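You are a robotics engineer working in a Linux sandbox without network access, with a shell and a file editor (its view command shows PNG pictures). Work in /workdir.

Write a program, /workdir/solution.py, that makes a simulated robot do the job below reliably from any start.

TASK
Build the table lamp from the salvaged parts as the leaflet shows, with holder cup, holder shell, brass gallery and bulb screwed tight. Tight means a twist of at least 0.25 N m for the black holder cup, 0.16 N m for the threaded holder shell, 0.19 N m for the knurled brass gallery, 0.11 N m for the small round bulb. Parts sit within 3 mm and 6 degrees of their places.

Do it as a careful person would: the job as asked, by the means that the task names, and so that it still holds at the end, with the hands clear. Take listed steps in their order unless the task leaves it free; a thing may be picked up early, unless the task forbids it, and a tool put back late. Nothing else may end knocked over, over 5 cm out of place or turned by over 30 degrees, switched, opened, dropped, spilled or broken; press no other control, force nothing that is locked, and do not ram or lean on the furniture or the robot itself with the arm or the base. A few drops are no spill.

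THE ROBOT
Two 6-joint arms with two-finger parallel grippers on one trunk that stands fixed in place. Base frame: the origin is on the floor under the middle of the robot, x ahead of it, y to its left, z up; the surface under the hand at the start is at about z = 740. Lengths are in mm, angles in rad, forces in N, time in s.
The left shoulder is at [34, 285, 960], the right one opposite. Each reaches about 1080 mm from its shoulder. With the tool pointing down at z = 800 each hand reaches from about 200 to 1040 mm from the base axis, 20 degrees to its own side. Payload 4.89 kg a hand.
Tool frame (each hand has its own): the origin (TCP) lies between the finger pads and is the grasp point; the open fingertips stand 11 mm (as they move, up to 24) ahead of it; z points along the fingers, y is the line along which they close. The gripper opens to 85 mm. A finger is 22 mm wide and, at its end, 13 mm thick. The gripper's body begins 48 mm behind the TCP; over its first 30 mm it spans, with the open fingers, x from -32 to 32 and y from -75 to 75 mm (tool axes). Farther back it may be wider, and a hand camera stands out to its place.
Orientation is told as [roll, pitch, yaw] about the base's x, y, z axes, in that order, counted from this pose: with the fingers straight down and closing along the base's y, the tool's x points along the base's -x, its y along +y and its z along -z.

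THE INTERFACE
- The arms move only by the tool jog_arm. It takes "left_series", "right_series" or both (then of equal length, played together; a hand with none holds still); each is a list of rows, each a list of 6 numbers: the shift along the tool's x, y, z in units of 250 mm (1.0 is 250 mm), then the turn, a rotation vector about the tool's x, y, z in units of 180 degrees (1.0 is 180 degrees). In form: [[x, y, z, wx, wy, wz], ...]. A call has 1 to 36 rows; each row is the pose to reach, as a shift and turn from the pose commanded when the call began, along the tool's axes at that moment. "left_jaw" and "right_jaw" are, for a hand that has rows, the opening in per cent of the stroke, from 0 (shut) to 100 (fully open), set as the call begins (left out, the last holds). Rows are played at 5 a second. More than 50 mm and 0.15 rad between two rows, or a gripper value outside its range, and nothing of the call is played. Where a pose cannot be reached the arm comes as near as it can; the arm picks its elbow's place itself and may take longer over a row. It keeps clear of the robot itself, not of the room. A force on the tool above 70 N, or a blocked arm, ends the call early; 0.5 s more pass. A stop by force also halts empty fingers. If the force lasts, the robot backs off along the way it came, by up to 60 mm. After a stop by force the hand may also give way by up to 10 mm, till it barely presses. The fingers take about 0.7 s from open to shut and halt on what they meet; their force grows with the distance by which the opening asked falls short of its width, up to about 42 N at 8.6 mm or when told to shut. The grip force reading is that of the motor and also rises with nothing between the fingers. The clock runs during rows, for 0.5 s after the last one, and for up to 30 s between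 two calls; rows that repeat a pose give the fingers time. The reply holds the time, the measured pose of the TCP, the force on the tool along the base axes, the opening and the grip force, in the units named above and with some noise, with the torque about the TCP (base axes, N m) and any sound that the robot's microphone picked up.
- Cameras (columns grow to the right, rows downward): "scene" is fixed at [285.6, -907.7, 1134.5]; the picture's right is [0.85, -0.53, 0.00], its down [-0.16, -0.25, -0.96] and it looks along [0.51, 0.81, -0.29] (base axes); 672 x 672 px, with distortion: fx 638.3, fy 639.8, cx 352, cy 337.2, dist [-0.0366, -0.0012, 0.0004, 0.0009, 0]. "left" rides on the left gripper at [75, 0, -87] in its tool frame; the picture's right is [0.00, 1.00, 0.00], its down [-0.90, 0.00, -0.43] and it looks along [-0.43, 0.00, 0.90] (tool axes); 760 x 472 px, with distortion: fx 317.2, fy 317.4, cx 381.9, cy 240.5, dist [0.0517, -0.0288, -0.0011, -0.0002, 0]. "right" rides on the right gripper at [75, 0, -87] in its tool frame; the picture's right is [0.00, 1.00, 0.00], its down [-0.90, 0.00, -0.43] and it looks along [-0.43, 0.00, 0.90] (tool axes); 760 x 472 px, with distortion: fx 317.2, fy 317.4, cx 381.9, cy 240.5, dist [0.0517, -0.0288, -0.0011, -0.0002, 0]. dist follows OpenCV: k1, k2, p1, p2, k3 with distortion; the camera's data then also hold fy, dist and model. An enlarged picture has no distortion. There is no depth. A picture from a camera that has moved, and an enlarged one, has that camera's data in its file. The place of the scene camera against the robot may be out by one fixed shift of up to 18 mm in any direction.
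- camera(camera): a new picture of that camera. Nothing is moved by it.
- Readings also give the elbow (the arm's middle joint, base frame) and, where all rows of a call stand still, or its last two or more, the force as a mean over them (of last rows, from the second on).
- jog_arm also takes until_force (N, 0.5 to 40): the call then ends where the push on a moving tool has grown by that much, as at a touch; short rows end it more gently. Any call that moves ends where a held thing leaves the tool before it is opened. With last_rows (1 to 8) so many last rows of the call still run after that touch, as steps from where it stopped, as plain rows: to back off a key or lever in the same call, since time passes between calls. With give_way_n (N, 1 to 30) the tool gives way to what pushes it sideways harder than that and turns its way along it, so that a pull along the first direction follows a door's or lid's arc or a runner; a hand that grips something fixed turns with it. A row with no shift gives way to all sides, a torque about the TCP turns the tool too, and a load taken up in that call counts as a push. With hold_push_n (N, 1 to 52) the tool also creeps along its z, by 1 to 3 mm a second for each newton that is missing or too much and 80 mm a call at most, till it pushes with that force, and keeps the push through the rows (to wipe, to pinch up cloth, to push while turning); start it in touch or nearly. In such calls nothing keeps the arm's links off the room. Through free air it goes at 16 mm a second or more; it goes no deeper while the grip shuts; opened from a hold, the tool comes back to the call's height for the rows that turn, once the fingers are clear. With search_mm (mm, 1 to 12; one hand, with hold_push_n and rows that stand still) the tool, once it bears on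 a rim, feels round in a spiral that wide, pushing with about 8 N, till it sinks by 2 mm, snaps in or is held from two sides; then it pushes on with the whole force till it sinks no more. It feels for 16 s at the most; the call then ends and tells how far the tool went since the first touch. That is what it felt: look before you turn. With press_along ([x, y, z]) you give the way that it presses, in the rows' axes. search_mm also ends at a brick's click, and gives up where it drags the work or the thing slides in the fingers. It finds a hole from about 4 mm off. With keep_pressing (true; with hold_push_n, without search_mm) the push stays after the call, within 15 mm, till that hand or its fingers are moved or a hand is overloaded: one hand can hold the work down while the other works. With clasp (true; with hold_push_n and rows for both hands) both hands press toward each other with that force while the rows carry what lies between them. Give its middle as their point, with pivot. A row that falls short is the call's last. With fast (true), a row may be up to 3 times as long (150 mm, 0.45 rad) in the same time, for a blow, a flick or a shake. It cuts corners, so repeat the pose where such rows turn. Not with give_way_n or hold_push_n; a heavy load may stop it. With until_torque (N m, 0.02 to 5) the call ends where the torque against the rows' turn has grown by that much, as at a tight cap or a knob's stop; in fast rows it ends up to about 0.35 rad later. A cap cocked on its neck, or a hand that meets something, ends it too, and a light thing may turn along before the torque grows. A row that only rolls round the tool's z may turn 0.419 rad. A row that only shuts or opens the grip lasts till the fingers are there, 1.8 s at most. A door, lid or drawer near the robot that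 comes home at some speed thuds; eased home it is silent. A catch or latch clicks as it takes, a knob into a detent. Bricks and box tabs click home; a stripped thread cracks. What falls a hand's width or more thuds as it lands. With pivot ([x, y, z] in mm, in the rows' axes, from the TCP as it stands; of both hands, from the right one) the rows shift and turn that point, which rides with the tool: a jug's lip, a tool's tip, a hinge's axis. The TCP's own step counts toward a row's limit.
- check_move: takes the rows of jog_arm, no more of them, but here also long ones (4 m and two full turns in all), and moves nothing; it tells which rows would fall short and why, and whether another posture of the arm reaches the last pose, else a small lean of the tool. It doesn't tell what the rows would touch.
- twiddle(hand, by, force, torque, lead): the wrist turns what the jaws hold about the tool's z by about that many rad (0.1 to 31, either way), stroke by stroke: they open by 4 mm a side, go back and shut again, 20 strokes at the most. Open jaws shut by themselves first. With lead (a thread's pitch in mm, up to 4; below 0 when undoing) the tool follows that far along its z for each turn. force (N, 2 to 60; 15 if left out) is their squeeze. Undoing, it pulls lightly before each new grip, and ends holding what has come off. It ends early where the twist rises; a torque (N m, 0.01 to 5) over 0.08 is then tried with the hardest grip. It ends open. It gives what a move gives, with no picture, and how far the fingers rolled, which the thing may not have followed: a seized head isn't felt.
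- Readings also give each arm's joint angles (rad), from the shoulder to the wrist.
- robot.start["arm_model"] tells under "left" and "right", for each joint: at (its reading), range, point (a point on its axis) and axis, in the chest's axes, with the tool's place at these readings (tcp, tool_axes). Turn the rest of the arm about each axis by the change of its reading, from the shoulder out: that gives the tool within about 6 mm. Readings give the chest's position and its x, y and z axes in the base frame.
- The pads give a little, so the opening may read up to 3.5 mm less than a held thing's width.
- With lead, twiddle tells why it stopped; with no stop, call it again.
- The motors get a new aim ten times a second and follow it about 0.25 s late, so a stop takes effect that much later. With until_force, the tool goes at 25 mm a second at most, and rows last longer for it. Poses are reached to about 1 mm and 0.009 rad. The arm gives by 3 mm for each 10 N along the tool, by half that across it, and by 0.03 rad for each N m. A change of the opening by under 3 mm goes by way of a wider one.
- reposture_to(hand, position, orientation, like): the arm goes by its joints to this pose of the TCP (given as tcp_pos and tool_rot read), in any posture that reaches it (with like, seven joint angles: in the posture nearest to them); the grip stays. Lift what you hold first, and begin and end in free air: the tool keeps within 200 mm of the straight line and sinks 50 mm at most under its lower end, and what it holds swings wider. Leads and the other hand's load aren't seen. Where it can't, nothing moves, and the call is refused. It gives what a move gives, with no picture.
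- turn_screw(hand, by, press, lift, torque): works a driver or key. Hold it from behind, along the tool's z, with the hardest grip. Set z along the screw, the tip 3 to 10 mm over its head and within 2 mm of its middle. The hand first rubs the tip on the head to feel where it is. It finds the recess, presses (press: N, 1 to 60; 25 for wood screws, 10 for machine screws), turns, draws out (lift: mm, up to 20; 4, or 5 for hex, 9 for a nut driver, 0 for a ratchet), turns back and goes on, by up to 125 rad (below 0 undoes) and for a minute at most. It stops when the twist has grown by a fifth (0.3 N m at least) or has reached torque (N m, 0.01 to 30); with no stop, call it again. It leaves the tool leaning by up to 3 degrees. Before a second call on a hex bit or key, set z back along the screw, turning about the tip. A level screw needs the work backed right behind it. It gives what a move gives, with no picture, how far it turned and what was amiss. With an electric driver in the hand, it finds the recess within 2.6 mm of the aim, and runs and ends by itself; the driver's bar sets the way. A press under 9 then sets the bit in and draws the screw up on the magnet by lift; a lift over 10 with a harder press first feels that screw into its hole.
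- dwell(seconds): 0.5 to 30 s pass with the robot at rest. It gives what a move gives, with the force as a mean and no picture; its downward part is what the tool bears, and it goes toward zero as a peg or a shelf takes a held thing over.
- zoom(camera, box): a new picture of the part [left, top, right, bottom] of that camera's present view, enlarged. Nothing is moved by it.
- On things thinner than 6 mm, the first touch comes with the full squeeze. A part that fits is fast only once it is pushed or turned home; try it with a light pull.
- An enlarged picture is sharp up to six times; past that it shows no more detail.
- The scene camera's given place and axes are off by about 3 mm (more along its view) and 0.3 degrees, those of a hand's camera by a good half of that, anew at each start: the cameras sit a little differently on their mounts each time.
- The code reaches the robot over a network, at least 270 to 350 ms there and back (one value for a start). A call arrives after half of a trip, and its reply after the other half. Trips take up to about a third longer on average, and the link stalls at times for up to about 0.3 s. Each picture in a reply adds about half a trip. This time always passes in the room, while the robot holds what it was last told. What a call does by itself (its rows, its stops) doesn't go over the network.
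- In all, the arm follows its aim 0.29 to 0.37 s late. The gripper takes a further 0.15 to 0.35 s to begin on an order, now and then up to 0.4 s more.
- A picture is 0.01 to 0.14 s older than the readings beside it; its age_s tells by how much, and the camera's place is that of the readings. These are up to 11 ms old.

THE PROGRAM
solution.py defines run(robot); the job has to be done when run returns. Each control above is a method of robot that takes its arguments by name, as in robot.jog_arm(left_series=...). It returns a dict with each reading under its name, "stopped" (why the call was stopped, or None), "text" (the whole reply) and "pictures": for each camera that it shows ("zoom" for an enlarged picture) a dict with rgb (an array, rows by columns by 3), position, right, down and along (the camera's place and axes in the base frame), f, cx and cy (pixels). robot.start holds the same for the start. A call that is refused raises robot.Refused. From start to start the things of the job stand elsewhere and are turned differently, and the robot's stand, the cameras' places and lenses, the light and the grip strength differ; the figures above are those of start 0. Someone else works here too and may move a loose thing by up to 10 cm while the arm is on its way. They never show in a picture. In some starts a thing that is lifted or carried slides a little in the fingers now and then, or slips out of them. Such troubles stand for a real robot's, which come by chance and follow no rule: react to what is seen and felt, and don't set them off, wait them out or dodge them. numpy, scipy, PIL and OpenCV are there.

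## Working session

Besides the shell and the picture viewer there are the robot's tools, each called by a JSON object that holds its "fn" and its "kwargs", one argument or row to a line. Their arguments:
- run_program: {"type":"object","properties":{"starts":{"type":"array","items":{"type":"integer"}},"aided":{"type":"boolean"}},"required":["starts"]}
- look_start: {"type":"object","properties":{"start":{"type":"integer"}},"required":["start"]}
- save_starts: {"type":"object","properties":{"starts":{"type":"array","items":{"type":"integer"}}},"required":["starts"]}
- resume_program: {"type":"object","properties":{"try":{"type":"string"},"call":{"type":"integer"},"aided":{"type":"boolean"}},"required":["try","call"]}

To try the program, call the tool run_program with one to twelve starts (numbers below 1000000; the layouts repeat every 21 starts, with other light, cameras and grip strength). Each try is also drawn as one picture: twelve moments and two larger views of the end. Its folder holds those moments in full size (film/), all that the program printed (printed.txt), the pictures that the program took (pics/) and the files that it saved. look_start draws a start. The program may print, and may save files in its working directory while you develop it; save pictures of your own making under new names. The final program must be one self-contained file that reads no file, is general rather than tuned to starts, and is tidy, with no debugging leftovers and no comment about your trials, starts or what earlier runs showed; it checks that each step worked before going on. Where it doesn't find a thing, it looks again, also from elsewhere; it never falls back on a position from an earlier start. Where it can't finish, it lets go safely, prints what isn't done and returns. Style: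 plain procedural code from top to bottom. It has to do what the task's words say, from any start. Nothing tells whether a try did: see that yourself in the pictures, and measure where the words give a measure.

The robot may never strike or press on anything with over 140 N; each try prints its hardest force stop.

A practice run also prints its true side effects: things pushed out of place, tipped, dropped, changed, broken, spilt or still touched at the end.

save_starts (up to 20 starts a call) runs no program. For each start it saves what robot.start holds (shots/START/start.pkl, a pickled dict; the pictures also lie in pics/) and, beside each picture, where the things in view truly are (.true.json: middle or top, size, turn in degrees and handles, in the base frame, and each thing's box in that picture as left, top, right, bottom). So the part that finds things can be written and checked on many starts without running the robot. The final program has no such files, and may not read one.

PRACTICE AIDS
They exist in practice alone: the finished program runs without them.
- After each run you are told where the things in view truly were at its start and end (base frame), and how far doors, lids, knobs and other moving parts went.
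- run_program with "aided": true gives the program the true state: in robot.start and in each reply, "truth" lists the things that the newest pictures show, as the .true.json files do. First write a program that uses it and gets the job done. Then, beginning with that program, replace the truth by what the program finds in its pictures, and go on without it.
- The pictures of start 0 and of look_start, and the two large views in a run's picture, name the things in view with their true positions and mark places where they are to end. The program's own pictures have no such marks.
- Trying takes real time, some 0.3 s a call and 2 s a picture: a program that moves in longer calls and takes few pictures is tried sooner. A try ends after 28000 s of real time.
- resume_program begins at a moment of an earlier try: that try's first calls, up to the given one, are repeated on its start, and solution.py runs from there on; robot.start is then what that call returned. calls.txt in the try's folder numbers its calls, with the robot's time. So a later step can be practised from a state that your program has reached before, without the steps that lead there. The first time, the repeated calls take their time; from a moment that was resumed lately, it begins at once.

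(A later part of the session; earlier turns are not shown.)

```bash
cd /workdir && sed -n 1,700p src/g_task.py
```

```text
# ---------------------------------------------------------------- keeping track of things

SURVEY = np.array([(780, 240, 1080, -130, 30), (820, 380, 1080, -70, 10), (740, 320, 1080, 0, 10),
                   (800, 120, 1080, 130, 30), (760, 400, 1080, 130, 20)], float)


def learn_table_tint(views):
    """Takes the table's colour in each hand camera, against which all colours are judged."""
    points = np.mgrid[720:950:10, -450:450:10, TABLE:TABLE + 1].T[0]
    for hand in HANDS:
        seen = [tints(view, project(view, points))[in_sight(view, project(view, points))]
                for view in views if view["hand"] == hand]
        table_tint[hand] = np.median(np.concatenate(seen), 0)


def map_clutter(views):
    """Turns all on the table that is neither bare table nor a part into posts."""
    bare, top = table_top(views)
    top = ndimage.binary_erosion(top, iterations=4)
    other = top & ~bare
    for name, spot in spots.items():
        other &= np.linalg.norm(GRID - spot[:2], axis=2) > radius(name) + 10
    other = ndimage.binary_opening(other, iterations=2)
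    depth = np.cumsum(other, 0) - np.maximum.accumulate(np.cumsum(other, 0) * ~other, 0)
    heights = np.minimum(10 + 2 * CELL * ndimage.maximum_filter(depth, (5, 31)), 280)
    labels, count = ndimage.label(other)
    small = np.bincount(labels.ravel())[labels] * CELL ** 2 < 80 ** 2
    heights = np.where(small, 35, heights)
    clutter[:] = [(*GRID[i, j], 10, TABLE + heights[i, j]) for i, j in np.argwhere(other) if i % 4 == 0 and j % 4 == 0]
    table_room[:] = ndimage.distance_transform_edt(top & ~other) * CELL


def survey(names, offset=0):
    """Looks over the table with both hands and finds these things and all else that is in the way."""
    views = []
    for hand, side in HANDS.items():
        for pose in SURVEY:
            travel(hand, shifted(pose, [offset, 0, 0]) * [1, side, 1, side, 1])
            views.append(look(hand))
    if not table_tint:
        learn_table_tint(views)
        for least in (0.2, 0.3):
            calibrate_cameras(views, find_parts(names, views, least=least))
    found = find_parts(names, views)
    for name in names:
        if name not in found or np.linalg.norm(found[name] - spots.get(name, found[name])) > 6:
            doubt(name)
    spots.update(found)
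    map_clutter(views)


def need(*names):
    """Makes sure that it is known where these things stand, looking again from elsewhere if it isn't."""
    for offset in (0, -50, 40, None):
        missing = [name for name in names if name not in spots]
        if not missing:
            return True
        if offset is None:
            raise LookupError("can't find the " + " and the ".join(missing))
        survey([name for name in PARTS if name not in built and name != load.get("name")], offset)


def still_there(name, view):
    """Measures a thing's spot anew in a view and tells whether it is about the same.

    If the thing is gone, it is looked for in all that the camera sees.
    """
    if edges(name, view, spots[name], 2)["seen"].mean() < 0.4:
        return True
    spot, share = fit_outline(name, [view], spots[name], reach=6)
    if share > 0.35 and np.linalg.norm(spot - spots[name]) < 8:
        spots[name] = spot
        return True
    del spots[name]
    spots.update(find_parts([name], [look(view["hand"])], taken=list(spots.values())))
    doubt(name)
    return False


def check_lamp(hand):
    if not still_there("base", look(hand, spots["base"], 90)):
        raise RuntimeError("the lamp has been moved")


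def hidden_by_lamp(middle, half_width, poses):
    """For each pose, whether the lamp stands between the camera and a place beside the lamp."""
    sight = middle + np.multiply.outer(np.linspace(0, 1, 20), poses[:, :3] + tool_axes(poses) @ CAMERA - middle)
    beside = np.linalg.norm(sight[..., :2] - spots["base"][:2], axis=2)
    return ((beside < np.minimum(half_width + 10, beside[0] - 5)) & (sight[..., 2] < TABLE + lamp_top() + 20)).any(0)


def views_around(middle, half_width):
    """Enlarged views of a point from up to three sides, taken one by one as they are asked for."""
    beside = holding_pose(np.array([25, 0, 178]), middle, TURNS, -30)
    hands = sorted(HANDS, key=lambda hand: np.linalg.norm(pose_of(hand)[:3] - middle))
    for side in sorted(np.split(beside, 3), key=lambda side: abs(side[6, 3] - pose_of(hands[0])[3])):
        cost = np.where(hidden_by_lamp(middle, half_width, side), np.inf, 0.1 * abs(side[:, 3] - side[6, 3]))
        plans = [(*best_turn(hand, [side], 85, posts(), cost), hand) for hand in hands]
        score, pose, hand = max(plans, key=lambda plan: plan[0] + 10 * (plan[2] == hands[0]))
        if score > 10:
            travel(hand, pose)
            yield look(hand, middle, half_width)


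def seen_on_lamp(name):
    """How far over its resting height the part is seen to sit on the lamp; None if it isn't seen there.

    Where no single view shows it in its place, it is fitted to all of them at once, also higher up.
    """
    bottom, views, springs = spots["base"] + UP * resting_height(name), [], (3, 3, 0.02)
    for view in views_around(bottom + UP * height(name) / 2, extent(name) + 15):
        spot, share = fit_outline(name, [view], bottom, 4, springs)
        if marked(name, view, bottom) > 0.7 or share > 0.45 and -5 < spot[2] - bottom[2] < SEATED:
            return 0.0
        check_lamp(view["hand"])
        views.append(view)
    fits = [fit_outline(name, views, bottom + UP * rise, 4, springs) for rise in range(0, 25, 5) if views]
    spot, share = max(fits, key=lambda fit: fit[1], default=(bottom, 0))
    return spot[2] - bottom[2] if share > 0.45 and spot[2] > bottom[2] - 5 else None


# ---------------------------------------------------------------- handling

def reach_down(hand, name, pose):
    """Lowers the open hand gently toward a thing, and takes it back up if it meets something."""
    start = pose_of(hand)
    if go(hand, pose, until_force=8):
        doubt(name)
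        go(hand, start)
        raise RuntimeError("the hand met something on its way down to the " + name)


def close_on(hand, name, grip, spot, lean=0, by_ends=False):
    """Lowers the open hand to the grip pose and shuts it. Tells whether it has the thing."""
    width, tilt = grip_width(name, by_ends), grip[4] + lean
    reach_down(hand, name, shifted(grip, UP * 2))
    settle(hand, grip, 0.7)
    set_jaws(hand, 0)
    if abs(gap_of(hand) - width) > (6 if lean or by_ends else 3):
        set_jaws(hand, opening(name, by_ends))
        doubt(name)
        go(hand, shifted(grip, UP * hover_height(name)))
        return False
    tcp, axes = tool_of(hand)
    if by_ends:
        offset, shape = (spot[:3] - tcp) @ axes, (placed(solid(name), spot) - spot[:3]) @ axes
    else:
        offset, shape = (spot[:3] - tcp) @ axes * [1, 0, 1], solid(name) @ tool_axes(np.array([0, 0, 0, 0, tilt]))
    load.update(hand=hand, name=name, width=width, tilt=tilt, offset=offset, shape=shape)
    spots.pop(name, None)
    return True


def pick_up(hand, name, grip):
    """Goes to the thing, checks on the way down that it is still there, and grips it. Tells whether it has it."""
    turn, tilt = grip[3:]
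    travel(hand, shifted(grip, UP * hover_height(name)), jaws=opening(name))
    if not still_there(name, look(hand)):
        return False
    near = full_height(name) + 10 - PARTS[name]["tips"][bool(tilt)]
    reach_down(hand, name, holding_pose(grip_offset(name, tilt), spots[name] + UP * near, turn, tilt))
    if not still_there(name, look(hand, spots[name] + UP * height(name) / 2, radius(name) + 20)):
        go(hand, shifted(grip, UP * hover_height(name)))
        return False
    grip = holding_pose(grip_offset(name, tilt), spots[name], turn, tilt)
    settle(hand, shifted(grip, UP * near), 1.0)
    return close_on(hand, name, grip, spots[name])


def load_spot():
    """Where the carried thing's bottom is."""
    tcp, axes = tool_of(load["hand"])
    return tcp + axes @ load["offset"]


def measure_load():
    """Looks where the carried part is in the fingers now; it may have slid down in them."""
    hand, name = load["hand"], load["name"]
    view = look(hand, load_spot() + UP * height(name) / 2, radius(name) + height(name) / 4 + 12)
    sideways = 0.05 if load["tilt"] else 3
    fits = [fit_outline(name, [view], load_spot() - UP * slide, 5, (sideways, sideways, 0.05)) for slide in (0, 6)]
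    spot, share = max(fits, key=lambda fit: fit[1])
    if share > 0.3:
        tcp, axes = tool_of(hand)
        load["offset"] = (spot - tcp) @ axes


def let_go(hand, clear_level):
    """Opens the jaws and draws the hand back till the fingertips are above clear_level."""
    load.clear()
    set_jaws(hand, gap_of(hand) + 12)
    pose = pose_of(hand)
    if pose[4] > 10:
        pose = shifted(pose, -45 * tool_axes(pose)[:, 2])
        go(hand, pose, step=15)
    go(hand, shifted(pose, UP * max(clear_level + 25 - pose[2], 0)), step=25)


def set_down(places):
    """Sets the carried thing on the first of these spots that the hand reaches, as upright as the hand can turn it."""
    hand, name, tilt = load["hand"], load["name"], min(load["tilt"], 65)
    axes = tool_axes(np.array([0, 0, 0, 0, tilt]))
    points = (load["offset"] + load["shape"]) @ axes.T
    foot = np.r_[points.mean(0)[:2], points[:, 2].min()] @ axes
    for spot in places:
        score, pose = plan_pick(hand, name, spot, tilt, foot)
        if score > -np.inf:
            break
    else:
        raise RuntimeError("there is no free place for the " + name)
    go(hand, shifted(pose_of(hand), UP * 15), step=8)
    travel(hand, shifted(pose, UP * 50), low=True)
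    go(hand, shifted(pose, -UP * 8), step=3, until_force=6)
    if pose_of(hand)[2] > pose[2] + 20:
        raise RuntimeError("something is in the way of the " + name)
    spots[name] = spot
    let_go(hand, TABLE + full_height(name))


def stand_up(name):
    """Looks closely at a part that has moved. If it has fallen, it is turned toward upright and set down again.

    Where it lies too near something for that, it is first taken by its two ends and laid in the open.
    """
    views = list(views_around(spots[name] + UP * radius(name), extent(name) + 25))
    spot, share = fit_posture(name, views, spots[name]) if views else (None, 0)
    if share < 0.5:
        ruled_out[name].append(spots.pop(name))
        return
    spots[name], lean = under_middle(name, spot), np.degrees(np.arccos(np.clip(axis_of(spot)[2], -1, 1)))
    if lean < 10 and spot[2] < TABLE + 4:
        doubtful.remove(name)
        return
    score, hand, grip = plan_righting(name, spot, lean)
    by_ends = score == -np.inf and 60 < lean < 120
    if by_ends:
        score, hand, grip = plan_end_grip(name, spot)
    if score == -np.inf:
        raise LookupError("can't get at the fallen " + name)
    travel(hand, shifted(grip, UP * 70), jaws=opening(name, by_ends))
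    settle(hand, shifted(grip, UP * min(extent(name) + 15, 70)), 1.0)
    if close_on(hand, name, grip, spot, 0 if by_ends else lean, by_ends):
        set_down(free_spots(name, (spot[:3] + [780, 0, TABLE]) / 2, 70))


def shift(name, suits):
    """Moves a part to the nearest spot with which suits() holds. Tells whether there is such a spot."""
    plan = plan_shift(name, suits)
    if plan and name in doubtful:
        stand_up(name)
    elif plan and pick_up(plan[0], name, plan[1]):
        set_down([plan[2]])
    return bool(plan)


def slide_lamp(suits):
    """Slides the lamp to a spot with which suits() holds, or first clears the way. Tells whether there is a way.

    The base is heavy for a grip on its thin rod, so the hand takes its weight but hardly lifts it off the table.
    """
    plan = plan_slide(suits) if "ball" not in built else None
    if not plan:
        return False
    hand, grip, goal = plan
    if in_the_way(goal):
        name = in_the_way(goal)[0]
        return shift(name, lambda: name not in in_the_way(goal) and np.linalg.norm(spots[name] - goal) > 130)
    if pick_up(hand, "base", grip):
        start, way = pose_of(hand), (goal - load_spot()) * [1, 1, 0]
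        go(hand, shifted(start, UP * 8), step=4)
        go(hand, shifted(start, way + UP * 8), step=6)
        go(hand, shifted(start, way - UP * 8), step=3, until_force=8)
        spots["base"] = np.r_[load_spot()[:2], TABLE]
        let_go(hand, TABLE + ROD_TOP)
    return True


def make_way(name):
    """Moves the part, the lamp or a neighbour, so that the part can be fetched. Tells whether there is a way."""
    def suits():
        return prospect(name) > 15 and lamp_in_reach(2)

    for other in sorted(spots, key=lambda other: np.linalg.norm(spots[other] - spots[name])):
        if other == "base":
            moved = slide_lamp(suits)
        else:
            moved = (other == name or supposing({other: NOWHERE}, suits)) and shift(other, suits)
        if moved:
            return True
    return False


def bring_lamp_in_reach():
    """Takes a step toward a spot where the threaded parts can be turned. Tells whether that was needed and possible."""
    return not lamp_in_reach(8) and slide_lamp(lambda: lamp_in_reach(20))


def prepare(name):
    """Makes way for a part that the grown lamp would hide from the hands. Tells whether nothing is left to do."""
    need("base", name)
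    return not (bring_lamp_in_reach() or prospect(name) == -np.inf and make_way(name))


# ---------------------------------------------------------------- building

def lower_onto_lamp():
    """Lowers the carried part till it rests, feeling for the way where it bears on a rim. Tells whether it does."""
    hand, name = load["hand"], load["name"]
    entry, rest = TABLE + PARTS[name]["entry"], TABLE + resting_height(name)
    touched = go(hand, shifted(pose_of(hand), UP * (entry - 7 - load_spot()[2])), step=3, until_force=4)
    for searches in range(4):
        if rest + 2 < load_spot()[2] < entry - 3.5 or not (touched or searches):
            go(hand, shifted(pose_of(hand), UP * (rest - 10 - load_spot()[2])), step=5, until_force=6, give_way_n=2)
        if load_spot()[2] < rest + 3 or searches == 3:
            return load_spot()[2] < rest + 3
        jog(hand, np.zeros((5, 6)), hold_push_n=8, search_mm=4, press_along=(-UP @ tool_of(hand)[1]).tolist())


def lift_off_lamp():
    rise = TABLE + PARTS[load["name"]]["entry"] + 20 - load_spot()[2]
    go(load["hand"], shifted(pose_of(load["hand"]), UP * rise), step=5, give_way_n=2)


def put_on():
    """Carries the part over the lamp, sets it on and lets go."""
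    hand, name, tilt = load["hand"], load["name"], load["tilt"]
    part = PARTS[name]
    for _ in range(4):
        need("base")
        score, home = plan_place(hand, name, spots["base"], tilt)
        if score == -np.inf:
            break
        over = holding_pose(load["offset"], spots["base"] + UP * (part["entry"] + 22), home[3], tilt)
        travel(hand, shifted(over, 110 * backward(over)))
        if not still_there("base", look(hand, spots["base"], 90)):
            continue
        measure_load()
        go(hand, holding_pose(load["offset"], spots["base"] + UP * (part["entry"] + 15), home[3], tilt))
        settle(hand, holding_pose(load["offset"], spots["base"] + UP * (part["entry"] + 5), home[3], tilt), 0.4)
        if lower_onto_lamp():
            let_go(hand, TABLE + max(lamp_top(), top_on_lamp(name)))
            return
        lift_off_lamp()
    raise RuntimeError("the %s doesn't go on the lamp" % name)


def put_on_anew(name, rise):
    """Takes a part that is caught too high on the lamp off again, and sets it on once more."""
    part = PARTS[name]
    plans = [(*plan_place(hand, name, spots["base"], tilt), hand) for hand in HANDS for tilt in part["tilts"]]
    score, home, hand = max(plans, key=lambda plan: plan[0] - 0.2 * plan[1][4])
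    if score == -np.inf:
        raise LookupError("can't get at the " + name)
    level = resting_height(name) + rise
    grip, over = (shifted(home, UP * (bottom - part["seat"])) for bottom in (level, part["entry"] + 20))
    travel(hand, over, jaws=opening(name))
    settle(hand, over, 1.0)
    if close_on(hand, name, grip, spots["base"] + UP * level):
        lift_off_lamp()
        put_on()


def roll(hand, angle, row_angle=0.41, **options):
    """Rolls the hand about its own axis. Gives whether it was stopped early and the turns that it made."""
    rows = np.zeros((int(np.ceil(abs(angle) / row_angle)), 6))
    rows[:, 5] = np.linspace(0, angle, len(rows) + 1)[1:] / np.pi
    before = pose_of(hand)[3]
    return jog(hand, rows, **options), (before - pose_of(hand)[3]) / 360


def screw_tight(name):
    """Turns the part down stroke by stroke, each centred anew on the lamp, and then slowly up to its torque."""
    part, offset = PARTS[name], grip_offset(name, 0)
    (tight, aim), wide = part["torque"], min(part["width"] + 16, 85)
    margin, hand = plan_screwing(name, spots["base"])
    if margin < 0:
        raise LookupError("the lamp is out of reach")
    over = holding_pose(offset, spots["base"] + UP * (part["rest"] + height(name) + 12 - part["tips"][0]), 0, 0)
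    over[3] = 160 - arm_at(hand, over)[1]
    travel(hand, over, jaws=wide)
    stops = 0
    while turned.setdefault(name, 0.0) < part["turns"] + 2:
        check_lamp(hand)
        level = np.interp(turned[name], [0, part["turns"]], [part["rest"], part["seat"]])
        settle(hand, holding_pose(offset, spots["base"] + UP * level, over[3], 0))
        set_jaws(hand, 0)
        if abs(gap_of(hand) - part["width"]) > 3:
            raise RuntimeError("the fingers don't find the %s on the lamp" % name)
        if stops:
            stopped, stroke = roll(hand, 3.0, 0.1, hold_push_n=8, until_torque=aim)
        else:
            stopped, stroke = roll(hand, 5.55, hold_push_n=5, until_torque=0.7 * aim)
        twist = -reading[hand + "_torque"][2]
        stops = stops + 1 if stopped else 0
        turned[name] += stroke
        if stops > 1 and turned[name] < part["turns"] - 0.4:
            turned[name] += roll(hand, -2 * np.pi * stroke - 0.01)[1]
            raise RuntimeError("the %s binds before it is home" % name)
        if stops > 3 or stops > 1 and twist > tight + 0.02:
            print("The %s is screwed home; the twist reads %.2f N m." % (name, twist))
            let_go(hand, TABLE + lamp_top())
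            return
        set_jaws(hand, wide)
        roll(hand, -2 * np.pi * stroke - 0.01)
    raise LookupError("the %s turns without getting tight" % name)


def fetch(name):
    """Takes the part to the lamp, or first does what that needs."""
    need(name)
    if name in doubtful:
        stand_up(name)
        return
    if bring_lamp_in_reach():
        return
    score, hand, grip = plan_transfer(name, spots["base"])
    if score == -np.inf and not make_way(name):
        raise LookupError("can't get at the " + name)
    if score > -np.inf and pick_up(hand, name, grip):
        go(hand, shifted(pose_of(hand), UP * hover_height(name)), step=20)
        put_on()


def make_safe():
    """Sets what is being carried down somewhere else, opens the jaws and lifts the hands gently clear of the lamp."""
    if load:
        here = load_spot()
        set_down([spot for spot in free_spots(load["name"], here) if np.linalg.norm((spot - here)[:2]) > 80])
    for hand in HANDS:
        set_jaws(hand, min(gap_of(hand) + 14, 85))
        go(hand, raised(hand, pose_of(hand), TABLE + lamp_top() + 40), until_force=6)


def advance(name):
    """Takes the next step toward getting the part on the lamp and tight. Tells whether it is."""
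    need("base")
    if name not in built:
        rise = None if name in spots else seen_on_lamp(name)
        if rise is None:
            fetch(name)
        elif rise > SEATED:
            put_on_anew(name, rise)
        else:
            built.append(name)
    if name in built and "turns" in PARTS[name]:
        screw_tight(name)
    return name in built


def park():
    make_safe()
    for hand in HANDS:
        travel(hand, parking(hand))
    return True


def keep_at(step, *arguments):
    """Repeats a step till it tells that it is done.

    After a trouble it makes things safe and surveys them anew, as one that has been moved may have caused it.
    """
    troubled = False
    for _ in range(24):
        try:
            if troubled:
                make_safe()
            if troubled and spots:
                survey(list(spots))
            troubled = False
            if step(*arguments):
                return True
        except (RuntimeError, robot.Refused) as trouble:
            print("Trying again:", trouble)
            troubled = True
    return False


def run(real_robot):
    global robot
    robot = real_robot
    note(robot.start)
    to_do = list(PARTS)[1:]
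    try:
        keep_at(need, *PARTS)
        for name in to_do:
            keep_at(prepare, name)
        while to_do and keep_at(advance, to_do[0]):
            del to_do[0]
    except Exception as trouble:
        print("Stopped:", trouble)
    if not keep_at(park):
        to_do.append("taking the hands away")
    print("Not done: " + ", ".join(to_do) if to_do else "The lamp is built.")
```

```bash
cd /workdir && cat src/a_parts.py src/b_vision.py src/c_find.py
```

```text
"""Builds the table lamp: finds the parts with the hand cameras, threads them on in the leaflet's
order, screws cup, shell, gallery and bulb tight and sets the shade on top.

Lengths are in mm. A pose is [x, y, z, azimuth, tilt], the angles in degrees; with a tilt the
fingers lean toward the camera's side, so that the camera is on top.
"""
import cv2
import numpy as np
from scipy import ndimage
from scipy.spatial.distance import cdist
from scipy.spatial.transform import Rotation

TABLE = 740.0
UP = np.array([0.0, 0.0, 1.0])
HANDS = {"left": 1, "right": -1}


def arc(radius, height, half_width, half_height, first, last):
    angles = np.radians(np.linspace(first, last, 13))
    return list(zip(radius + half_width * np.cos(angles), height + half_height * np.sin(angles)))


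# The parts in the leaflet's order. All are round; outline lists (radius, height) from the bottom up.
# width: what the jaws read on it. tips: how far over its bottom the fingertips end, upright and tilted.
# tilts: the hand's tilts that clear the rod. entry, rest, seat: heights over the table at which its
# bottom meets the lamp, may be let go and is home. turns: the length of its thread.
# mark: colour, radius and height of a ring that tells its top from its bottom. lying: its lean on its side.
# torque: the twist that makes it tight and the one to aim for, in N m.
PARTS = {
    "base": dict(colour="iron", outline=[(63.3, 0), (65, 4), (65, 8), (55, 13), (40, 17), (20, 21), (5, 22)],
                 width=9.6, tips=(112, 108), tilts=(0, 35, 50), seat=0),
    "foot cup": dict(colour="brass", outline=[(26.5, 0), (26.8, 1), (26.8, 9), (22, 10), (15, 11.5), (6.5, 12)],
                     width=52.8, tips=(1.5, 1.5), tilts=(50, 55), entry=152, seat=22),
    "barrel": dict(colour="oak", outline=[(14.5, 0), (17.3, 4), (19, 10), (19.3, 15.4), (17.6, 20), (14.7, 24)],
                   width=38.5, tips=(3, 3), tilts=(40, 50), entry=152, seat=34),
    "reel": dict(colour="brown", outline=[(22.5, 0), (24.6, 2), (25.3, 5), (25.1, 23.3), (25, 26), (22.5, 28)],
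                 width=51.5, tips=(3, 3), tilts=(40, 50), entry=152, seat=58),
    "disc": dict(colour="white", outline=[(18, 0), (19.9, 1.5), (20, 12), (18, 14)],
                 width=39.3, tips=(2, 2), tilts=(0, 35, 50), entry=152, seat=86),
    "ball": dict(colour="green", outline=arc(5.6, 14.4, 13.6, 13.1, -85, 85),
                 width=38.1, tips=(3, 3), tilts=(0, 35, 50), entry=152, seat=100),
    "sleeve": dict(colour="brass", outline=[(10, 0), (11, 1), (11, 13), (10, 14)],
                   width=22.0, tips=(2, 2), tilts=(0, 35, 50), entry=152, seat=128),
    "holder cup": dict(colour="dark", outline=[(11, 0), (17.9, 6.8), (20.4, 20.8), (17.2, 29)],
                       width=40.2, tips=(6, 5), tilts=(0, 35, 50), entry=152, rest=146, seat=142,
                       turns=4.0, torque=(0.25, 0.35)),
    "insert": dict(colour="porcelain", outline=[(14, 0), (15, 1), (15, 25), (14, 26)],
                   width=30.1, tips=(14, 14), tilts=(0, 35, 50), entry=171, rest=157, seat=152,
                   mark=("brass", 9.5, 26)),
    "shell": dict(colour="dark", outline=[(20.2, 0), (22, 10), (22.9, 13.5), (20.6, 36), (19.2, 38.6)],
                  width=40.9, tips=(16, 15), tilts=(0, 35, 50), entry=178, rest=169, seat=164,
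                  turns=3.0, torque=(0.16, 0.24), mark=("dark", 22, 13)),
    "gallery": dict(colour="brass", outline=[(28.3, 0), (28.9, 9), (25, 16.6)],
                    width=57.4, tips=(2, 1.5), tilts=(0, 35, 50), entry=202, rest=185, seat=179,
                    turns=2.5, torque=(0.19, 0.27)),
    "bulb": dict(colour="white", outline=arc(0, 49.9, 22.4, 22.6, -50, 85),
                 width=44.4, tips=(31, 31), tilts=(0, 35, 50), entry=202, rest=189, seat=181,
                 turns=2.0, torque=(0.11, 0.17), mark=("white", 8, 15), lying=79),
    "shade": dict(colour="cream", outline=[(28.8, 0), (29, 79.5)],
                  width=57.8, tips=(50, 48), tilts=(0, 35, 50), entry=253, seat=189),
}
SAME_BOTH_WAYS = ("barrel", "reel", "disc", "ball", "sleeve", "shade")
ROD_TOP = 152
SEATED = 2.0   # a part that is seen to sit higher than its resting height by this much is set on anew
CONTRAST = np.array([[1, 1, 1], [6, -6, 0], [0, 6, -6]], np.float32).T
MOUNT_SPREAD = np.array([2, 2, 2, .004, .004, .004])


def radius(name):
    return max(r for r, _ in PARTS[name]["outline"])


def height(name):
    return max(z for _, z in PARTS[name]["outline"])


def full_height(name):
    """The height with the base's rod counted in."""
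    return ROD_TOP if name == "base" else height(name)


def resting_height(name):
    """How far over the table the part's bottom is when it has been set on the lamp, before any turning."""
    return PARTS[name]["rest" if "turns" in PARTS[name] else "seat"]


def extent(name):
    """The radius of a ball that holds the part, however it lies."""
    return np.hypot(radius(name), height(name) / 2)


# What the program knows as it goes along.
robot = None
reading = {}       # the newest readings
mount_error = {hand: np.zeros(6) for hand in HANDS}   # each hand camera's shift and turn on its mount
table_tint = {}    # the table's colour in each hand camera
spots = {}         # the bottom's middle of the base and of each part that is still loose
doubtful = set()   # the loose parts that have moved, and so may have fallen over
ruled_out = {name: [] for name in PARTS}   # spots where a closer look didn't show the part
built = []         # the parts that are on the lamp
turned = {}        # how many turns each threaded part has made
clutter = []       # other things on the table, as posts
load = {}          # what is being carried: hand, name, width, tilt; its bottom's offset and shape in the tool frame


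# ---------------------------------------------------------------- pictures

def fingertip(gap):
    """How far the fingertips stand ahead of the TCP at this opening."""
    return 11 + 0.94 * (np.sqrt(57.2 ** 2 - (gap / 2 - 4.9) ** 2) - 43.1)


def camera_of(view, error=None):
    """Place and axes of a view's camera, corrected for how it sits on its mount."""
    error = mount_error[view["hand"]] if error is None else error
    axes = Rotation.from_rotvec(error[3:]).as_matrix() @ view["axes"]
    return view["place"] + error[:3] @ view["axes"], axes


def project(view, points, error=None):
    """Pixels of points in the base frame; those far outside the lens's field get -1000."""
    place, axes = camera_of(view, error)
    x, y, depth = np.moveaxis((points - place) @ axes.T, -1, 0)
    x, y = x / np.maximum(depth, 1), y / np.maximum(depth, 1)
    k1, k2, p1, p2, k3 = view["dist"]
    r2 = np.minimum(x * x + y * y, 3.0)
    gain = 1 + k1 * r2 + k2 * r2 ** 2 + k3 * r2 ** 3
    bent = np.stack([x * gain + 2 * p1 * x * y + p2 * (r2 + 2 * x * x),
                     y * gain + p1 * (r2 + 2 * y * y) + 2 * p2 * x * y], -1)
    return np.where((r2 < 3.0)[..., None], bent * view["f"] + view["centre"], -1000.0)


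def sample(image, pixels):
    pixels = np.asarray(pixels, np.float32)
    return cv2.remap(image, pixels[..., 0], pixels[..., 1], cv2.INTER_LINEAR, borderValue=0)


def colours(view, pixels):
    return sample(view["rgb"], pixels).astype(np.float32) / 64


def tints(view, pixels):
    """Brightness, red over green and green over blue, all as logarithms."""
    return np.log(colours(view, pixels) + 8) @ np.array([[1 / 3, 1, 0], [1 / 3, -1, 1], [1 / 3, 0, -1]], np.float32)


def in_sight(view, pixels):
    return sample(view["open"], pixels) == 255


def unblocked_pixels(view, tcp, axes, gap):
    """255 where the picture shows the room, 0 where it shows the hand's own gripper."""
    mask = np.full(view["rgb"].shape[:2], 255, np.uint8)
    tip = fingertip(gap)
    boxes = [((-60, 19), (-45, 45), (-80, -52))]
    for side in (-1, 1):
        boxes.append(((-12, 11), side * (gap / 2 + np.array([-0.7, 12])), (tip - 40, tip - 1)))
        boxes.append(((-16, 14), side * (gap / 2 + np.array([-2, 24])), (tip - 62, tip - 38)))
        boxes.append(((-18, 20), side * np.array([gap / 4 + 6, gap / 4 + 52]), (-62, tip - 53)))
    place, camera_axes = camera_of(view)
    for box in boxes:
        corners = (tcp + np.array(np.meshgrid(*box)).reshape(3, -1).T @ axes.T - place) @ camera_axes.T
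        pixels = corners[:, :2] / np.maximum(corners[:, 2:], 4) * view["f"] + view["centre"]
        cv2.fillConvexPoly(mask, cv2.convexHull(pixels.astype(np.int32)), 0)
    return mask


def make_view(hand, picture, tcp, axes, gap):
    """A picture, slightly smoothed, with its camera."""
    rgb = cv2.GaussianBlur(picture["rgb"].astype(np.uint16) * 64, (0, 0), 0.6)
    view = dict(hand=hand, rgb=rgb, place=np.array(picture["position"], float),
                axes=np.array([picture["right"], picture["down"], picture["along"]], float),
                f=np.array([picture["f"], picture.get("fy", picture["f"])]),
                centre=np.array([picture["cx"], picture["cy"]]) - 0.5, dist=picture.get("dist", np.zeros(5)))
    view["open"] = unblocked_pixels(view, tcp, axes, gap)
    return view


def ramp(value, low, high):
    return np.clip((value - low) / (high - low), 0, 1)


def likeness(colour, view, pixels):
    """How much these pixels look like a colour, from 0 to 1, judged against the table's tint."""
    light, red, yellow = np.moveaxis(tints(view, pixels) - table_tint[view["hand"]], -1, 0)
    if colour == "brass":
        return ramp(yellow, .10, .26) * ramp(red - .45 * yellow, .07, .02)
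    if colour == "oak":
        return ramp(red, .05, .17) * ramp(yellow, .03, .10) * ramp(red - .45 * yellow, 0, .03)
    if colour == "brown":
        return ramp(red, .02, .12) * ramp(yellow - .5 * red, .03, -.03) * ramp(light, -.1, -.3)
    if colour == "green":
        return ramp(red, -.06, -.2)
    if colour in ("white", "porcelain"):
        white = ramp(yellow + .1 * light, -.025, -.065) * ramp(light, -.4, -.2) * ramp(red, -.16, -.11)
        contacts = ramp(yellow + .3 * light, .05, .1) * ramp(yellow, .4, .3) * ramp(red - .45 * yellow, .05, .02)
        return white if colour == "white" else np.maximum(white, 0.6 * contacts)
    if colour == "iron":
        return ramp(light, -.15, -.45) * ramp(yellow + red, -.04, -.14) * ramp(abs(red + .06), .18, .12)
    if colour == "dark":
        grey = ramp(light, -.25, -.6) * ramp(yellow, -.03, -.08)
        return np.maximum(grey, ramp(light, -.15, -1.2)) * ramp(abs(red + .06), .18, .12)
    if colour == "cream":
        return ramp(yellow, .02, .055) * ramp(yellow, .22, .16) * ramp(abs(red), .06, .04) * ramp(light, -.3, -.2)
    return ramp(abs(yellow), .06, .04) * ramp(abs(red), .045, .03) * ramp(abs(light + .1), .55, .45)


# ---------------------------------------------------------------- fitting outlines to pictures

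ROUND = np.radians(np.arange(0, 360, 5))
NORMALS = np.stack([np.cos(ROUND), np.sin(ROUND)], 1)
SURFACES = {name: np.array([(r * c, r * s, z) for r, z in part["outline"] for c, s in NORMALS])
            for name, part in PARTS.items()}


def placed(points, spot):
    """A part's points in the base frame. A spot is its bottom's middle; a rotation vector (degrees) may follow."""
    return spot[:3] + (Rotation.from_rotvec(spot[3:], degrees=True).apply(points) if len(spot) > 3 else points)


def edges(name, view, spot, reach):
    """Looks for the part's edge within reach (mm) of where its outline would be with its bottom at spot.

    For each direction in the picture it gives the outermost point of the part, the edge's pixel,
    whether that place can be seen, and how far the edge is to be trusted.
    """
    points = SURFACES[name]
    pixels = project(view, placed(points, spot))
    outer = (pixels @ NORMALS.T).argmax(0)
    place, axes = camera_of(view)
    pixel_size = max((placed(points.mean(0), spot) - place) @ axes[2], 1) / view["f"][0]
    step = max(0.1, pixel_size / 4)
    span, count = int(max(2.0, 2.5 * pixel_size) / step), int(reach / step) + 1
    offsets = np.arange(-count - span, count + span + 1) * step / pixel_size
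    lines = pixels[outer, None] + NORMALS[:, None] * offsets[:, None]
    sums = ndimage.convolve1d(np.cumsum(likeness(PARTS[name]["colour"], view, lines), 1), [.5, .5, 0], 1)
    fall = (2 * sums[:, span:-span] - sums[:, :-2 * span] - sums[:, 2 * span:]) / span
    change = ndimage.gaussian_filter1d(colours(view, lines) @ CONTRAST, 2.0, 1, order=1)
    clear = ndimage.minimum_filter1d(in_sight(view, lines), span + 1, 1)[:, span:-span]
    best = (ramp(fall, 0, 0.7) ** 2 * clear * np.linalg.norm(change, axis=2)[:, span:-span]).argmax(1)
    seen = clear[:, count] & (pixels.min() > -999)
    return dict(points=points[outer], pixels=pixels[outer] + NORMALS * offsets[best + span, None], size=pixel_size,
                seen=seen, trust=seen * ramp((fall * clear)[np.arange(len(best)), best], 0.1, 0.3))


def misfit(view, spot, edge, error=None):
    """Distances (mm) from the outline at spot to the edge that was found."""
    return ((project(view, placed(edge["points"], spot), error) - edge["pixels"]) * NORMALS).sum(1) * edge["size"]


def solve_robustly(off, slope, trust, reach, stiffness, stretch):
    """The change of the unknowns that best cancels off, outliers aside, against springs on each unknown."""
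    change = np.zeros(slope.shape[1])
    for scale in np.geomspace(reach, reach / 4, 6):
        weighted = slope.T * trust / (1 + ((off + slope @ change) / scale) ** 2)
        change = -np.linalg.solve(weighted @ slope + np.diag(stiffness), weighted @ off + stiffness * stretch)
    return change


def fit_outline(name, views, guess, reach=8.0, springs=(0.05, 0.05, 1e6)):
    """Moves the part from guess, against a spring on each of its values, till its outline lies on its edges.

    Gives its spot and the share of the outline that fits.
    """
    spot = np.array(guess, float)
    for reach in np.geomspace(reach, 2.0, 4):
        found = [(view, edges(name, view, spot, reach)) for view in views]
        off, *moved = [np.concatenate([misfit(view, spot + way, edge) for view, edge in found])
                       for way in (0, *np.eye(len(spot)))]
        slope, trust = (moved - off).T, np.concatenate([edge["trust"] for _, edge in found])
        change = solve_robustly(off, slope, trust, reach, np.array(springs), spot - guess)
        spot += change
    seen = sum(edge["seen"].sum() for _, edge in found)
    return spot, (trust / (1 + ((off + slope @ change) / 1.2) ** 4)).sum() / max(seen, 40)


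def axis_of(spot):
    return placed(UP, spot) - spot[:3]


def under_middle(name, spot):
    """The point of the table under the part's middle."""
    return np.r_[placed(UP * height(name) / 2, spot)[:2], TABLE]


def marked(name, view, spot):
    """How well the view shows the part's mark, if it has one."""
    if "mark" not in PARTS[name]:
        return 0.0
    colour, size, level = PARTS[name]["mark"]
    pixels = project(view, placed(np.c_[size * NORMALS, np.full(len(NORMALS), level)], spot))[None]
    return (likeness(colour, view, pixels) * in_sight(view, pixels)).mean()


def filled(name, view, spot):
    """How much more the view has the part's colour inside its outline than around it."""
    pixels = project(view, placed(SURFACES[name], spot))
    middle = pixels.mean(0)
    rim = NORMALS / (NORMALS @ NORMALS.T / ((pixels - middle) @ NORMALS.T + 0.1).max(0)).max(1, keepdims=True)
    rings = middle + np.multiply.outer([0.6, 0.87, 1.13, 1.4], rim)
    like = likeness(PARTS[name]["colour"], view, rings) * in_sight(view, rings)
    return like[:2].mean() - like[2:].mean()


def solid(name):
    """The part's surface and the middle of its bottom, which the bulb's outline leaves out."""
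    return np.vstack([np.zeros(3), SURFACES[name]])


def fit_posture(name, views, near):
    """Fits the part upright, upside down and lying every way round. Gives the best spot and how well it fits."""
    lying = PARTS[name]["lying"] * NORMALS if "lying" in PARTS[name] else 90 * NORMALS[::3]
    fits = []
    for rank, turn in enumerate([(0, 0), (180, 0), *lying]):
        guess = np.r_[0, 0, 0, turn, 0]
        guess[:3] = np.r_[near[:2] - under_middle(name, guess)[:2], TABLE - placed(solid(name), guess)[:, 2].min()]
        stiffness = 1e3 if rank < 2 or "lying" in PARTS[name] else 0.05
        spot, share = fit_outline(name, views, guess, 10, (0.05, 0.05, 0.5) + (stiffness,) * 3)
        mark, fill = np.mean([(marked(name, view, spot), filled(name, view, spot)) for view in views], 0)
        afloat = min(0.1 * abs(placed(solid(name), spot)[:, 2].min() - TABLE), 0.3)
        if name not in SAME_BOTH_WAYS or axis_of(spot)[2] > -0.5:
            fits.append((share + fill + mark - afloat + 0.05 * (rank == 0), spot, (share + fill) / 2))
    return max(fits, key=lambda fit: fit[0])[1:]


def calibrate_cameras(views, found):
    """Finds how each hand's camera sits on its mount, so that all views agree on where things stand."""
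    for reach in (9.0, 6.0, 3.0, 2.0, 2.0):
        offs, slopes, trusts = [], [], []
        for view in views:
            error, first = mount_error[view["hand"]], 6 * list(HANDS).index(view["hand"])
            for k, (name, spot) in enumerate(found.items()):
                edge = edges(name, view, spot, reach)
                if edge["trust"].sum() < 25:
                    continue
                off = misfit(view, spot, edge)
                slope = np.zeros((len(off), 12 + 2 * len(found)))
                for axis, way in enumerate(np.diag(MOUNT_SPREAD)):
                    slope[:, first + axis] = misfit(view, spot, edge, error + way) - off
                for axis, way in enumerate(np.eye(3)[:2]):
                    slope[:, 12 + 2 * k + axis] = misfit(view, spot + way, edge) - off
                offs.append(off)
                slopes.append(slope)
                trusts.append(edge["trust"])
        if not offs:
            return
        stretch = np.concatenate([mount_error[hand] / MOUNT_SPREAD for hand in HANDS] + [np.zeros(2 * len(found))])
        stiffness = np.r_[np.full(12, 1.0), np.full(2 * len(found), 0.05)]
        change = solve_robustly(np.hstack(offs), np.vstack(slopes), np.hstack(trusts), reach, stiffness, stretch)
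        for hand, part in zip(HANDS, change[:12].reshape(2, 6)):
            mount_error[hand] = mount_error[hand] + part * MOUNT_SPREAD
        for name, shift in zip(found, change[12:].reshape(-1, 2)):
            found[name] = found[name] + np.r_[shift, 0]


# ---------------------------------------------------------------- finding things on the table

CELL = 4.0
GRID = np.stack(np.meshgrid(np.arange(400, 1300, CELL), np.arange(-760, 680, CELL), indexing="ij"), -1)
table_room = np.zeros(GRID.shape[:2])   # each cell's distance from the table's edge and the clutter


def seen_from_above(colour, views, level):
    """Likeness to a colour of each grid cell at this height, per view; nan where a view doesn't show it."""
    points = np.dstack([GRID, np.full(GRID.shape[:2], TABLE + level)])
    layers = []
    for view in views:
        pixels = project(view, points)
        steep = np.linalg.norm(GRID - view["place"][:2], axis=2) < 1.35 * (view["place"][2] - TABLE)
        layers.append(np.where(steep & in_sight(view, pixels), likeness(colour, view, pixels), np.nan))
    return np.array(layers, np.float32)


def table_top(views):
    """The grid cells that are seen to be bare table, and all cells of the table top that are in view."""
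    layers = seen_from_above("table", views, 0)
    bare = ndimage.binary_opening(np.nan_to_num(layers).max(0) > 0.6, iterations=2)
    labels, _ = ndimage.label(bare)
    cells = np.argwhere(bare & (labels == np.bincount(labels[bare], minlength=1).argmax()))
    top = np.zeros(bare.shape, np.uint8)
    if len(cells):
        cv2.fillConvexPoly(top, cv2.convexHull(cells[:, ::-1].astype(np.int32)), 1)
    return bare, (top > 0) & np.isfinite(layers).any(0)


def ring_mean(image, inner, outer):
    """For each grid cell, the image's mean over a ring (mm) around it."""
    steps = np.arange(-np.ceil(outer / CELL), np.ceil(outer / CELL) + 1) * CELL
    distance = np.hypot(*np.meshgrid(steps, steps))
    kernel = ((distance >= inner) & (distance <= outer)).astype(np.float32)
    return cv2.filter2D(image.astype(np.float32), -1, kernel / kernel.sum())


def footprint(name):
    """The radius that the part takes up on the table, allowing for one that may have fallen over."""
    return extent(name) if name in doubtful else radius(name)


def candidates(name, views, bare, top):
    """Places where the part may be, as (score, name, spot)."""
    part, size, room, fallen = PARTS[name], radius(name), footprint(name), name in doubtful
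    upright = max(z for r, z in part["outline"] if r > size - 0.6), 0.6 * size, size - 1, size + 4
    lying = size, 0, (size + room) / 2, room + 2
    blob = np.zeros(bare.shape)
    for level, inner, outer, beyond in [upright] + [lying] * fallen:
        layers = seen_from_above(part["colour"], views, level)
        mean = np.nansum(layers, 0) / np.maximum(np.isfinite(layers).sum(0), 1)
        blob = np.maximum(blob, ring_mean(mean, inner, outer) - ring_mean(mean, beyond, beyond + 8))
    around = ring_mean(bare, room + 12, room + 35) / np.maximum(ring_mean(top, room + 12, room + 35), 0.3)
    alone = ramp(around + 0.25 * fallen, 0.45, 0.75) * ndimage.binary_erosion(top, iterations=3)
    alone *= ramp(abs(GRID[..., 1]), 720, 570) * ramp(GRID[..., 0], 1250, 1150)
    blob *= alone
    peaks = np.argwhere((blob == ndimage.maximum_filter(blob, 9)) & (blob > 0.1))
    found = []
    for cell in sorted(map(tuple, peaks), key=lambda cell: -blob[cell])[:10]:
        showing = [view for view, layer in zip(views, layers) if np.isfinite(layer[cell])]
        if showing:
            spot, share = fit_outline(name, showing, np.r_[GRID[cell], TABLE])
            if fallen and share < 0.7:
                showing.sort(key=lambda view: np.linalg.norm(view["place"][:2] - GRID[cell]))
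                spot, share = fit_posture(name, showing[:3], GRID[cell])
                spot, share = under_middle(name, spot), 0.9 * share
            witnesses = min(len(showing) + 1.5, len(views) + 1.5, 4) / min(len(views) + 1.5, 4)
            misses = sum(np.linalg.norm(spot - other) < 15 for other in ruled_out[name])
            found.append((share * min(1.0, 0.6 + blob[cell]) * alone[cell] * witnesses * 0.7 ** misses, name, spot))
    return found


def find_parts(names, views, taken=(), least=0.3):
    """Spots of those of the named parts that the views show, away from the spots that are taken."""
    table, found = table_top(views), {}
    guesses = [guess for name in names for guess in candidates(name, views, *table)]
    for score, name, spot in sorted(guesses, key=lambda guess: -guess[0]):
        free = all(np.linalg.norm(spot[:2] - other[:2]) > 30 for other in [*taken, *found.values()])
        if name not in found and free and score > least:
            found[name] = spot
    return found
```

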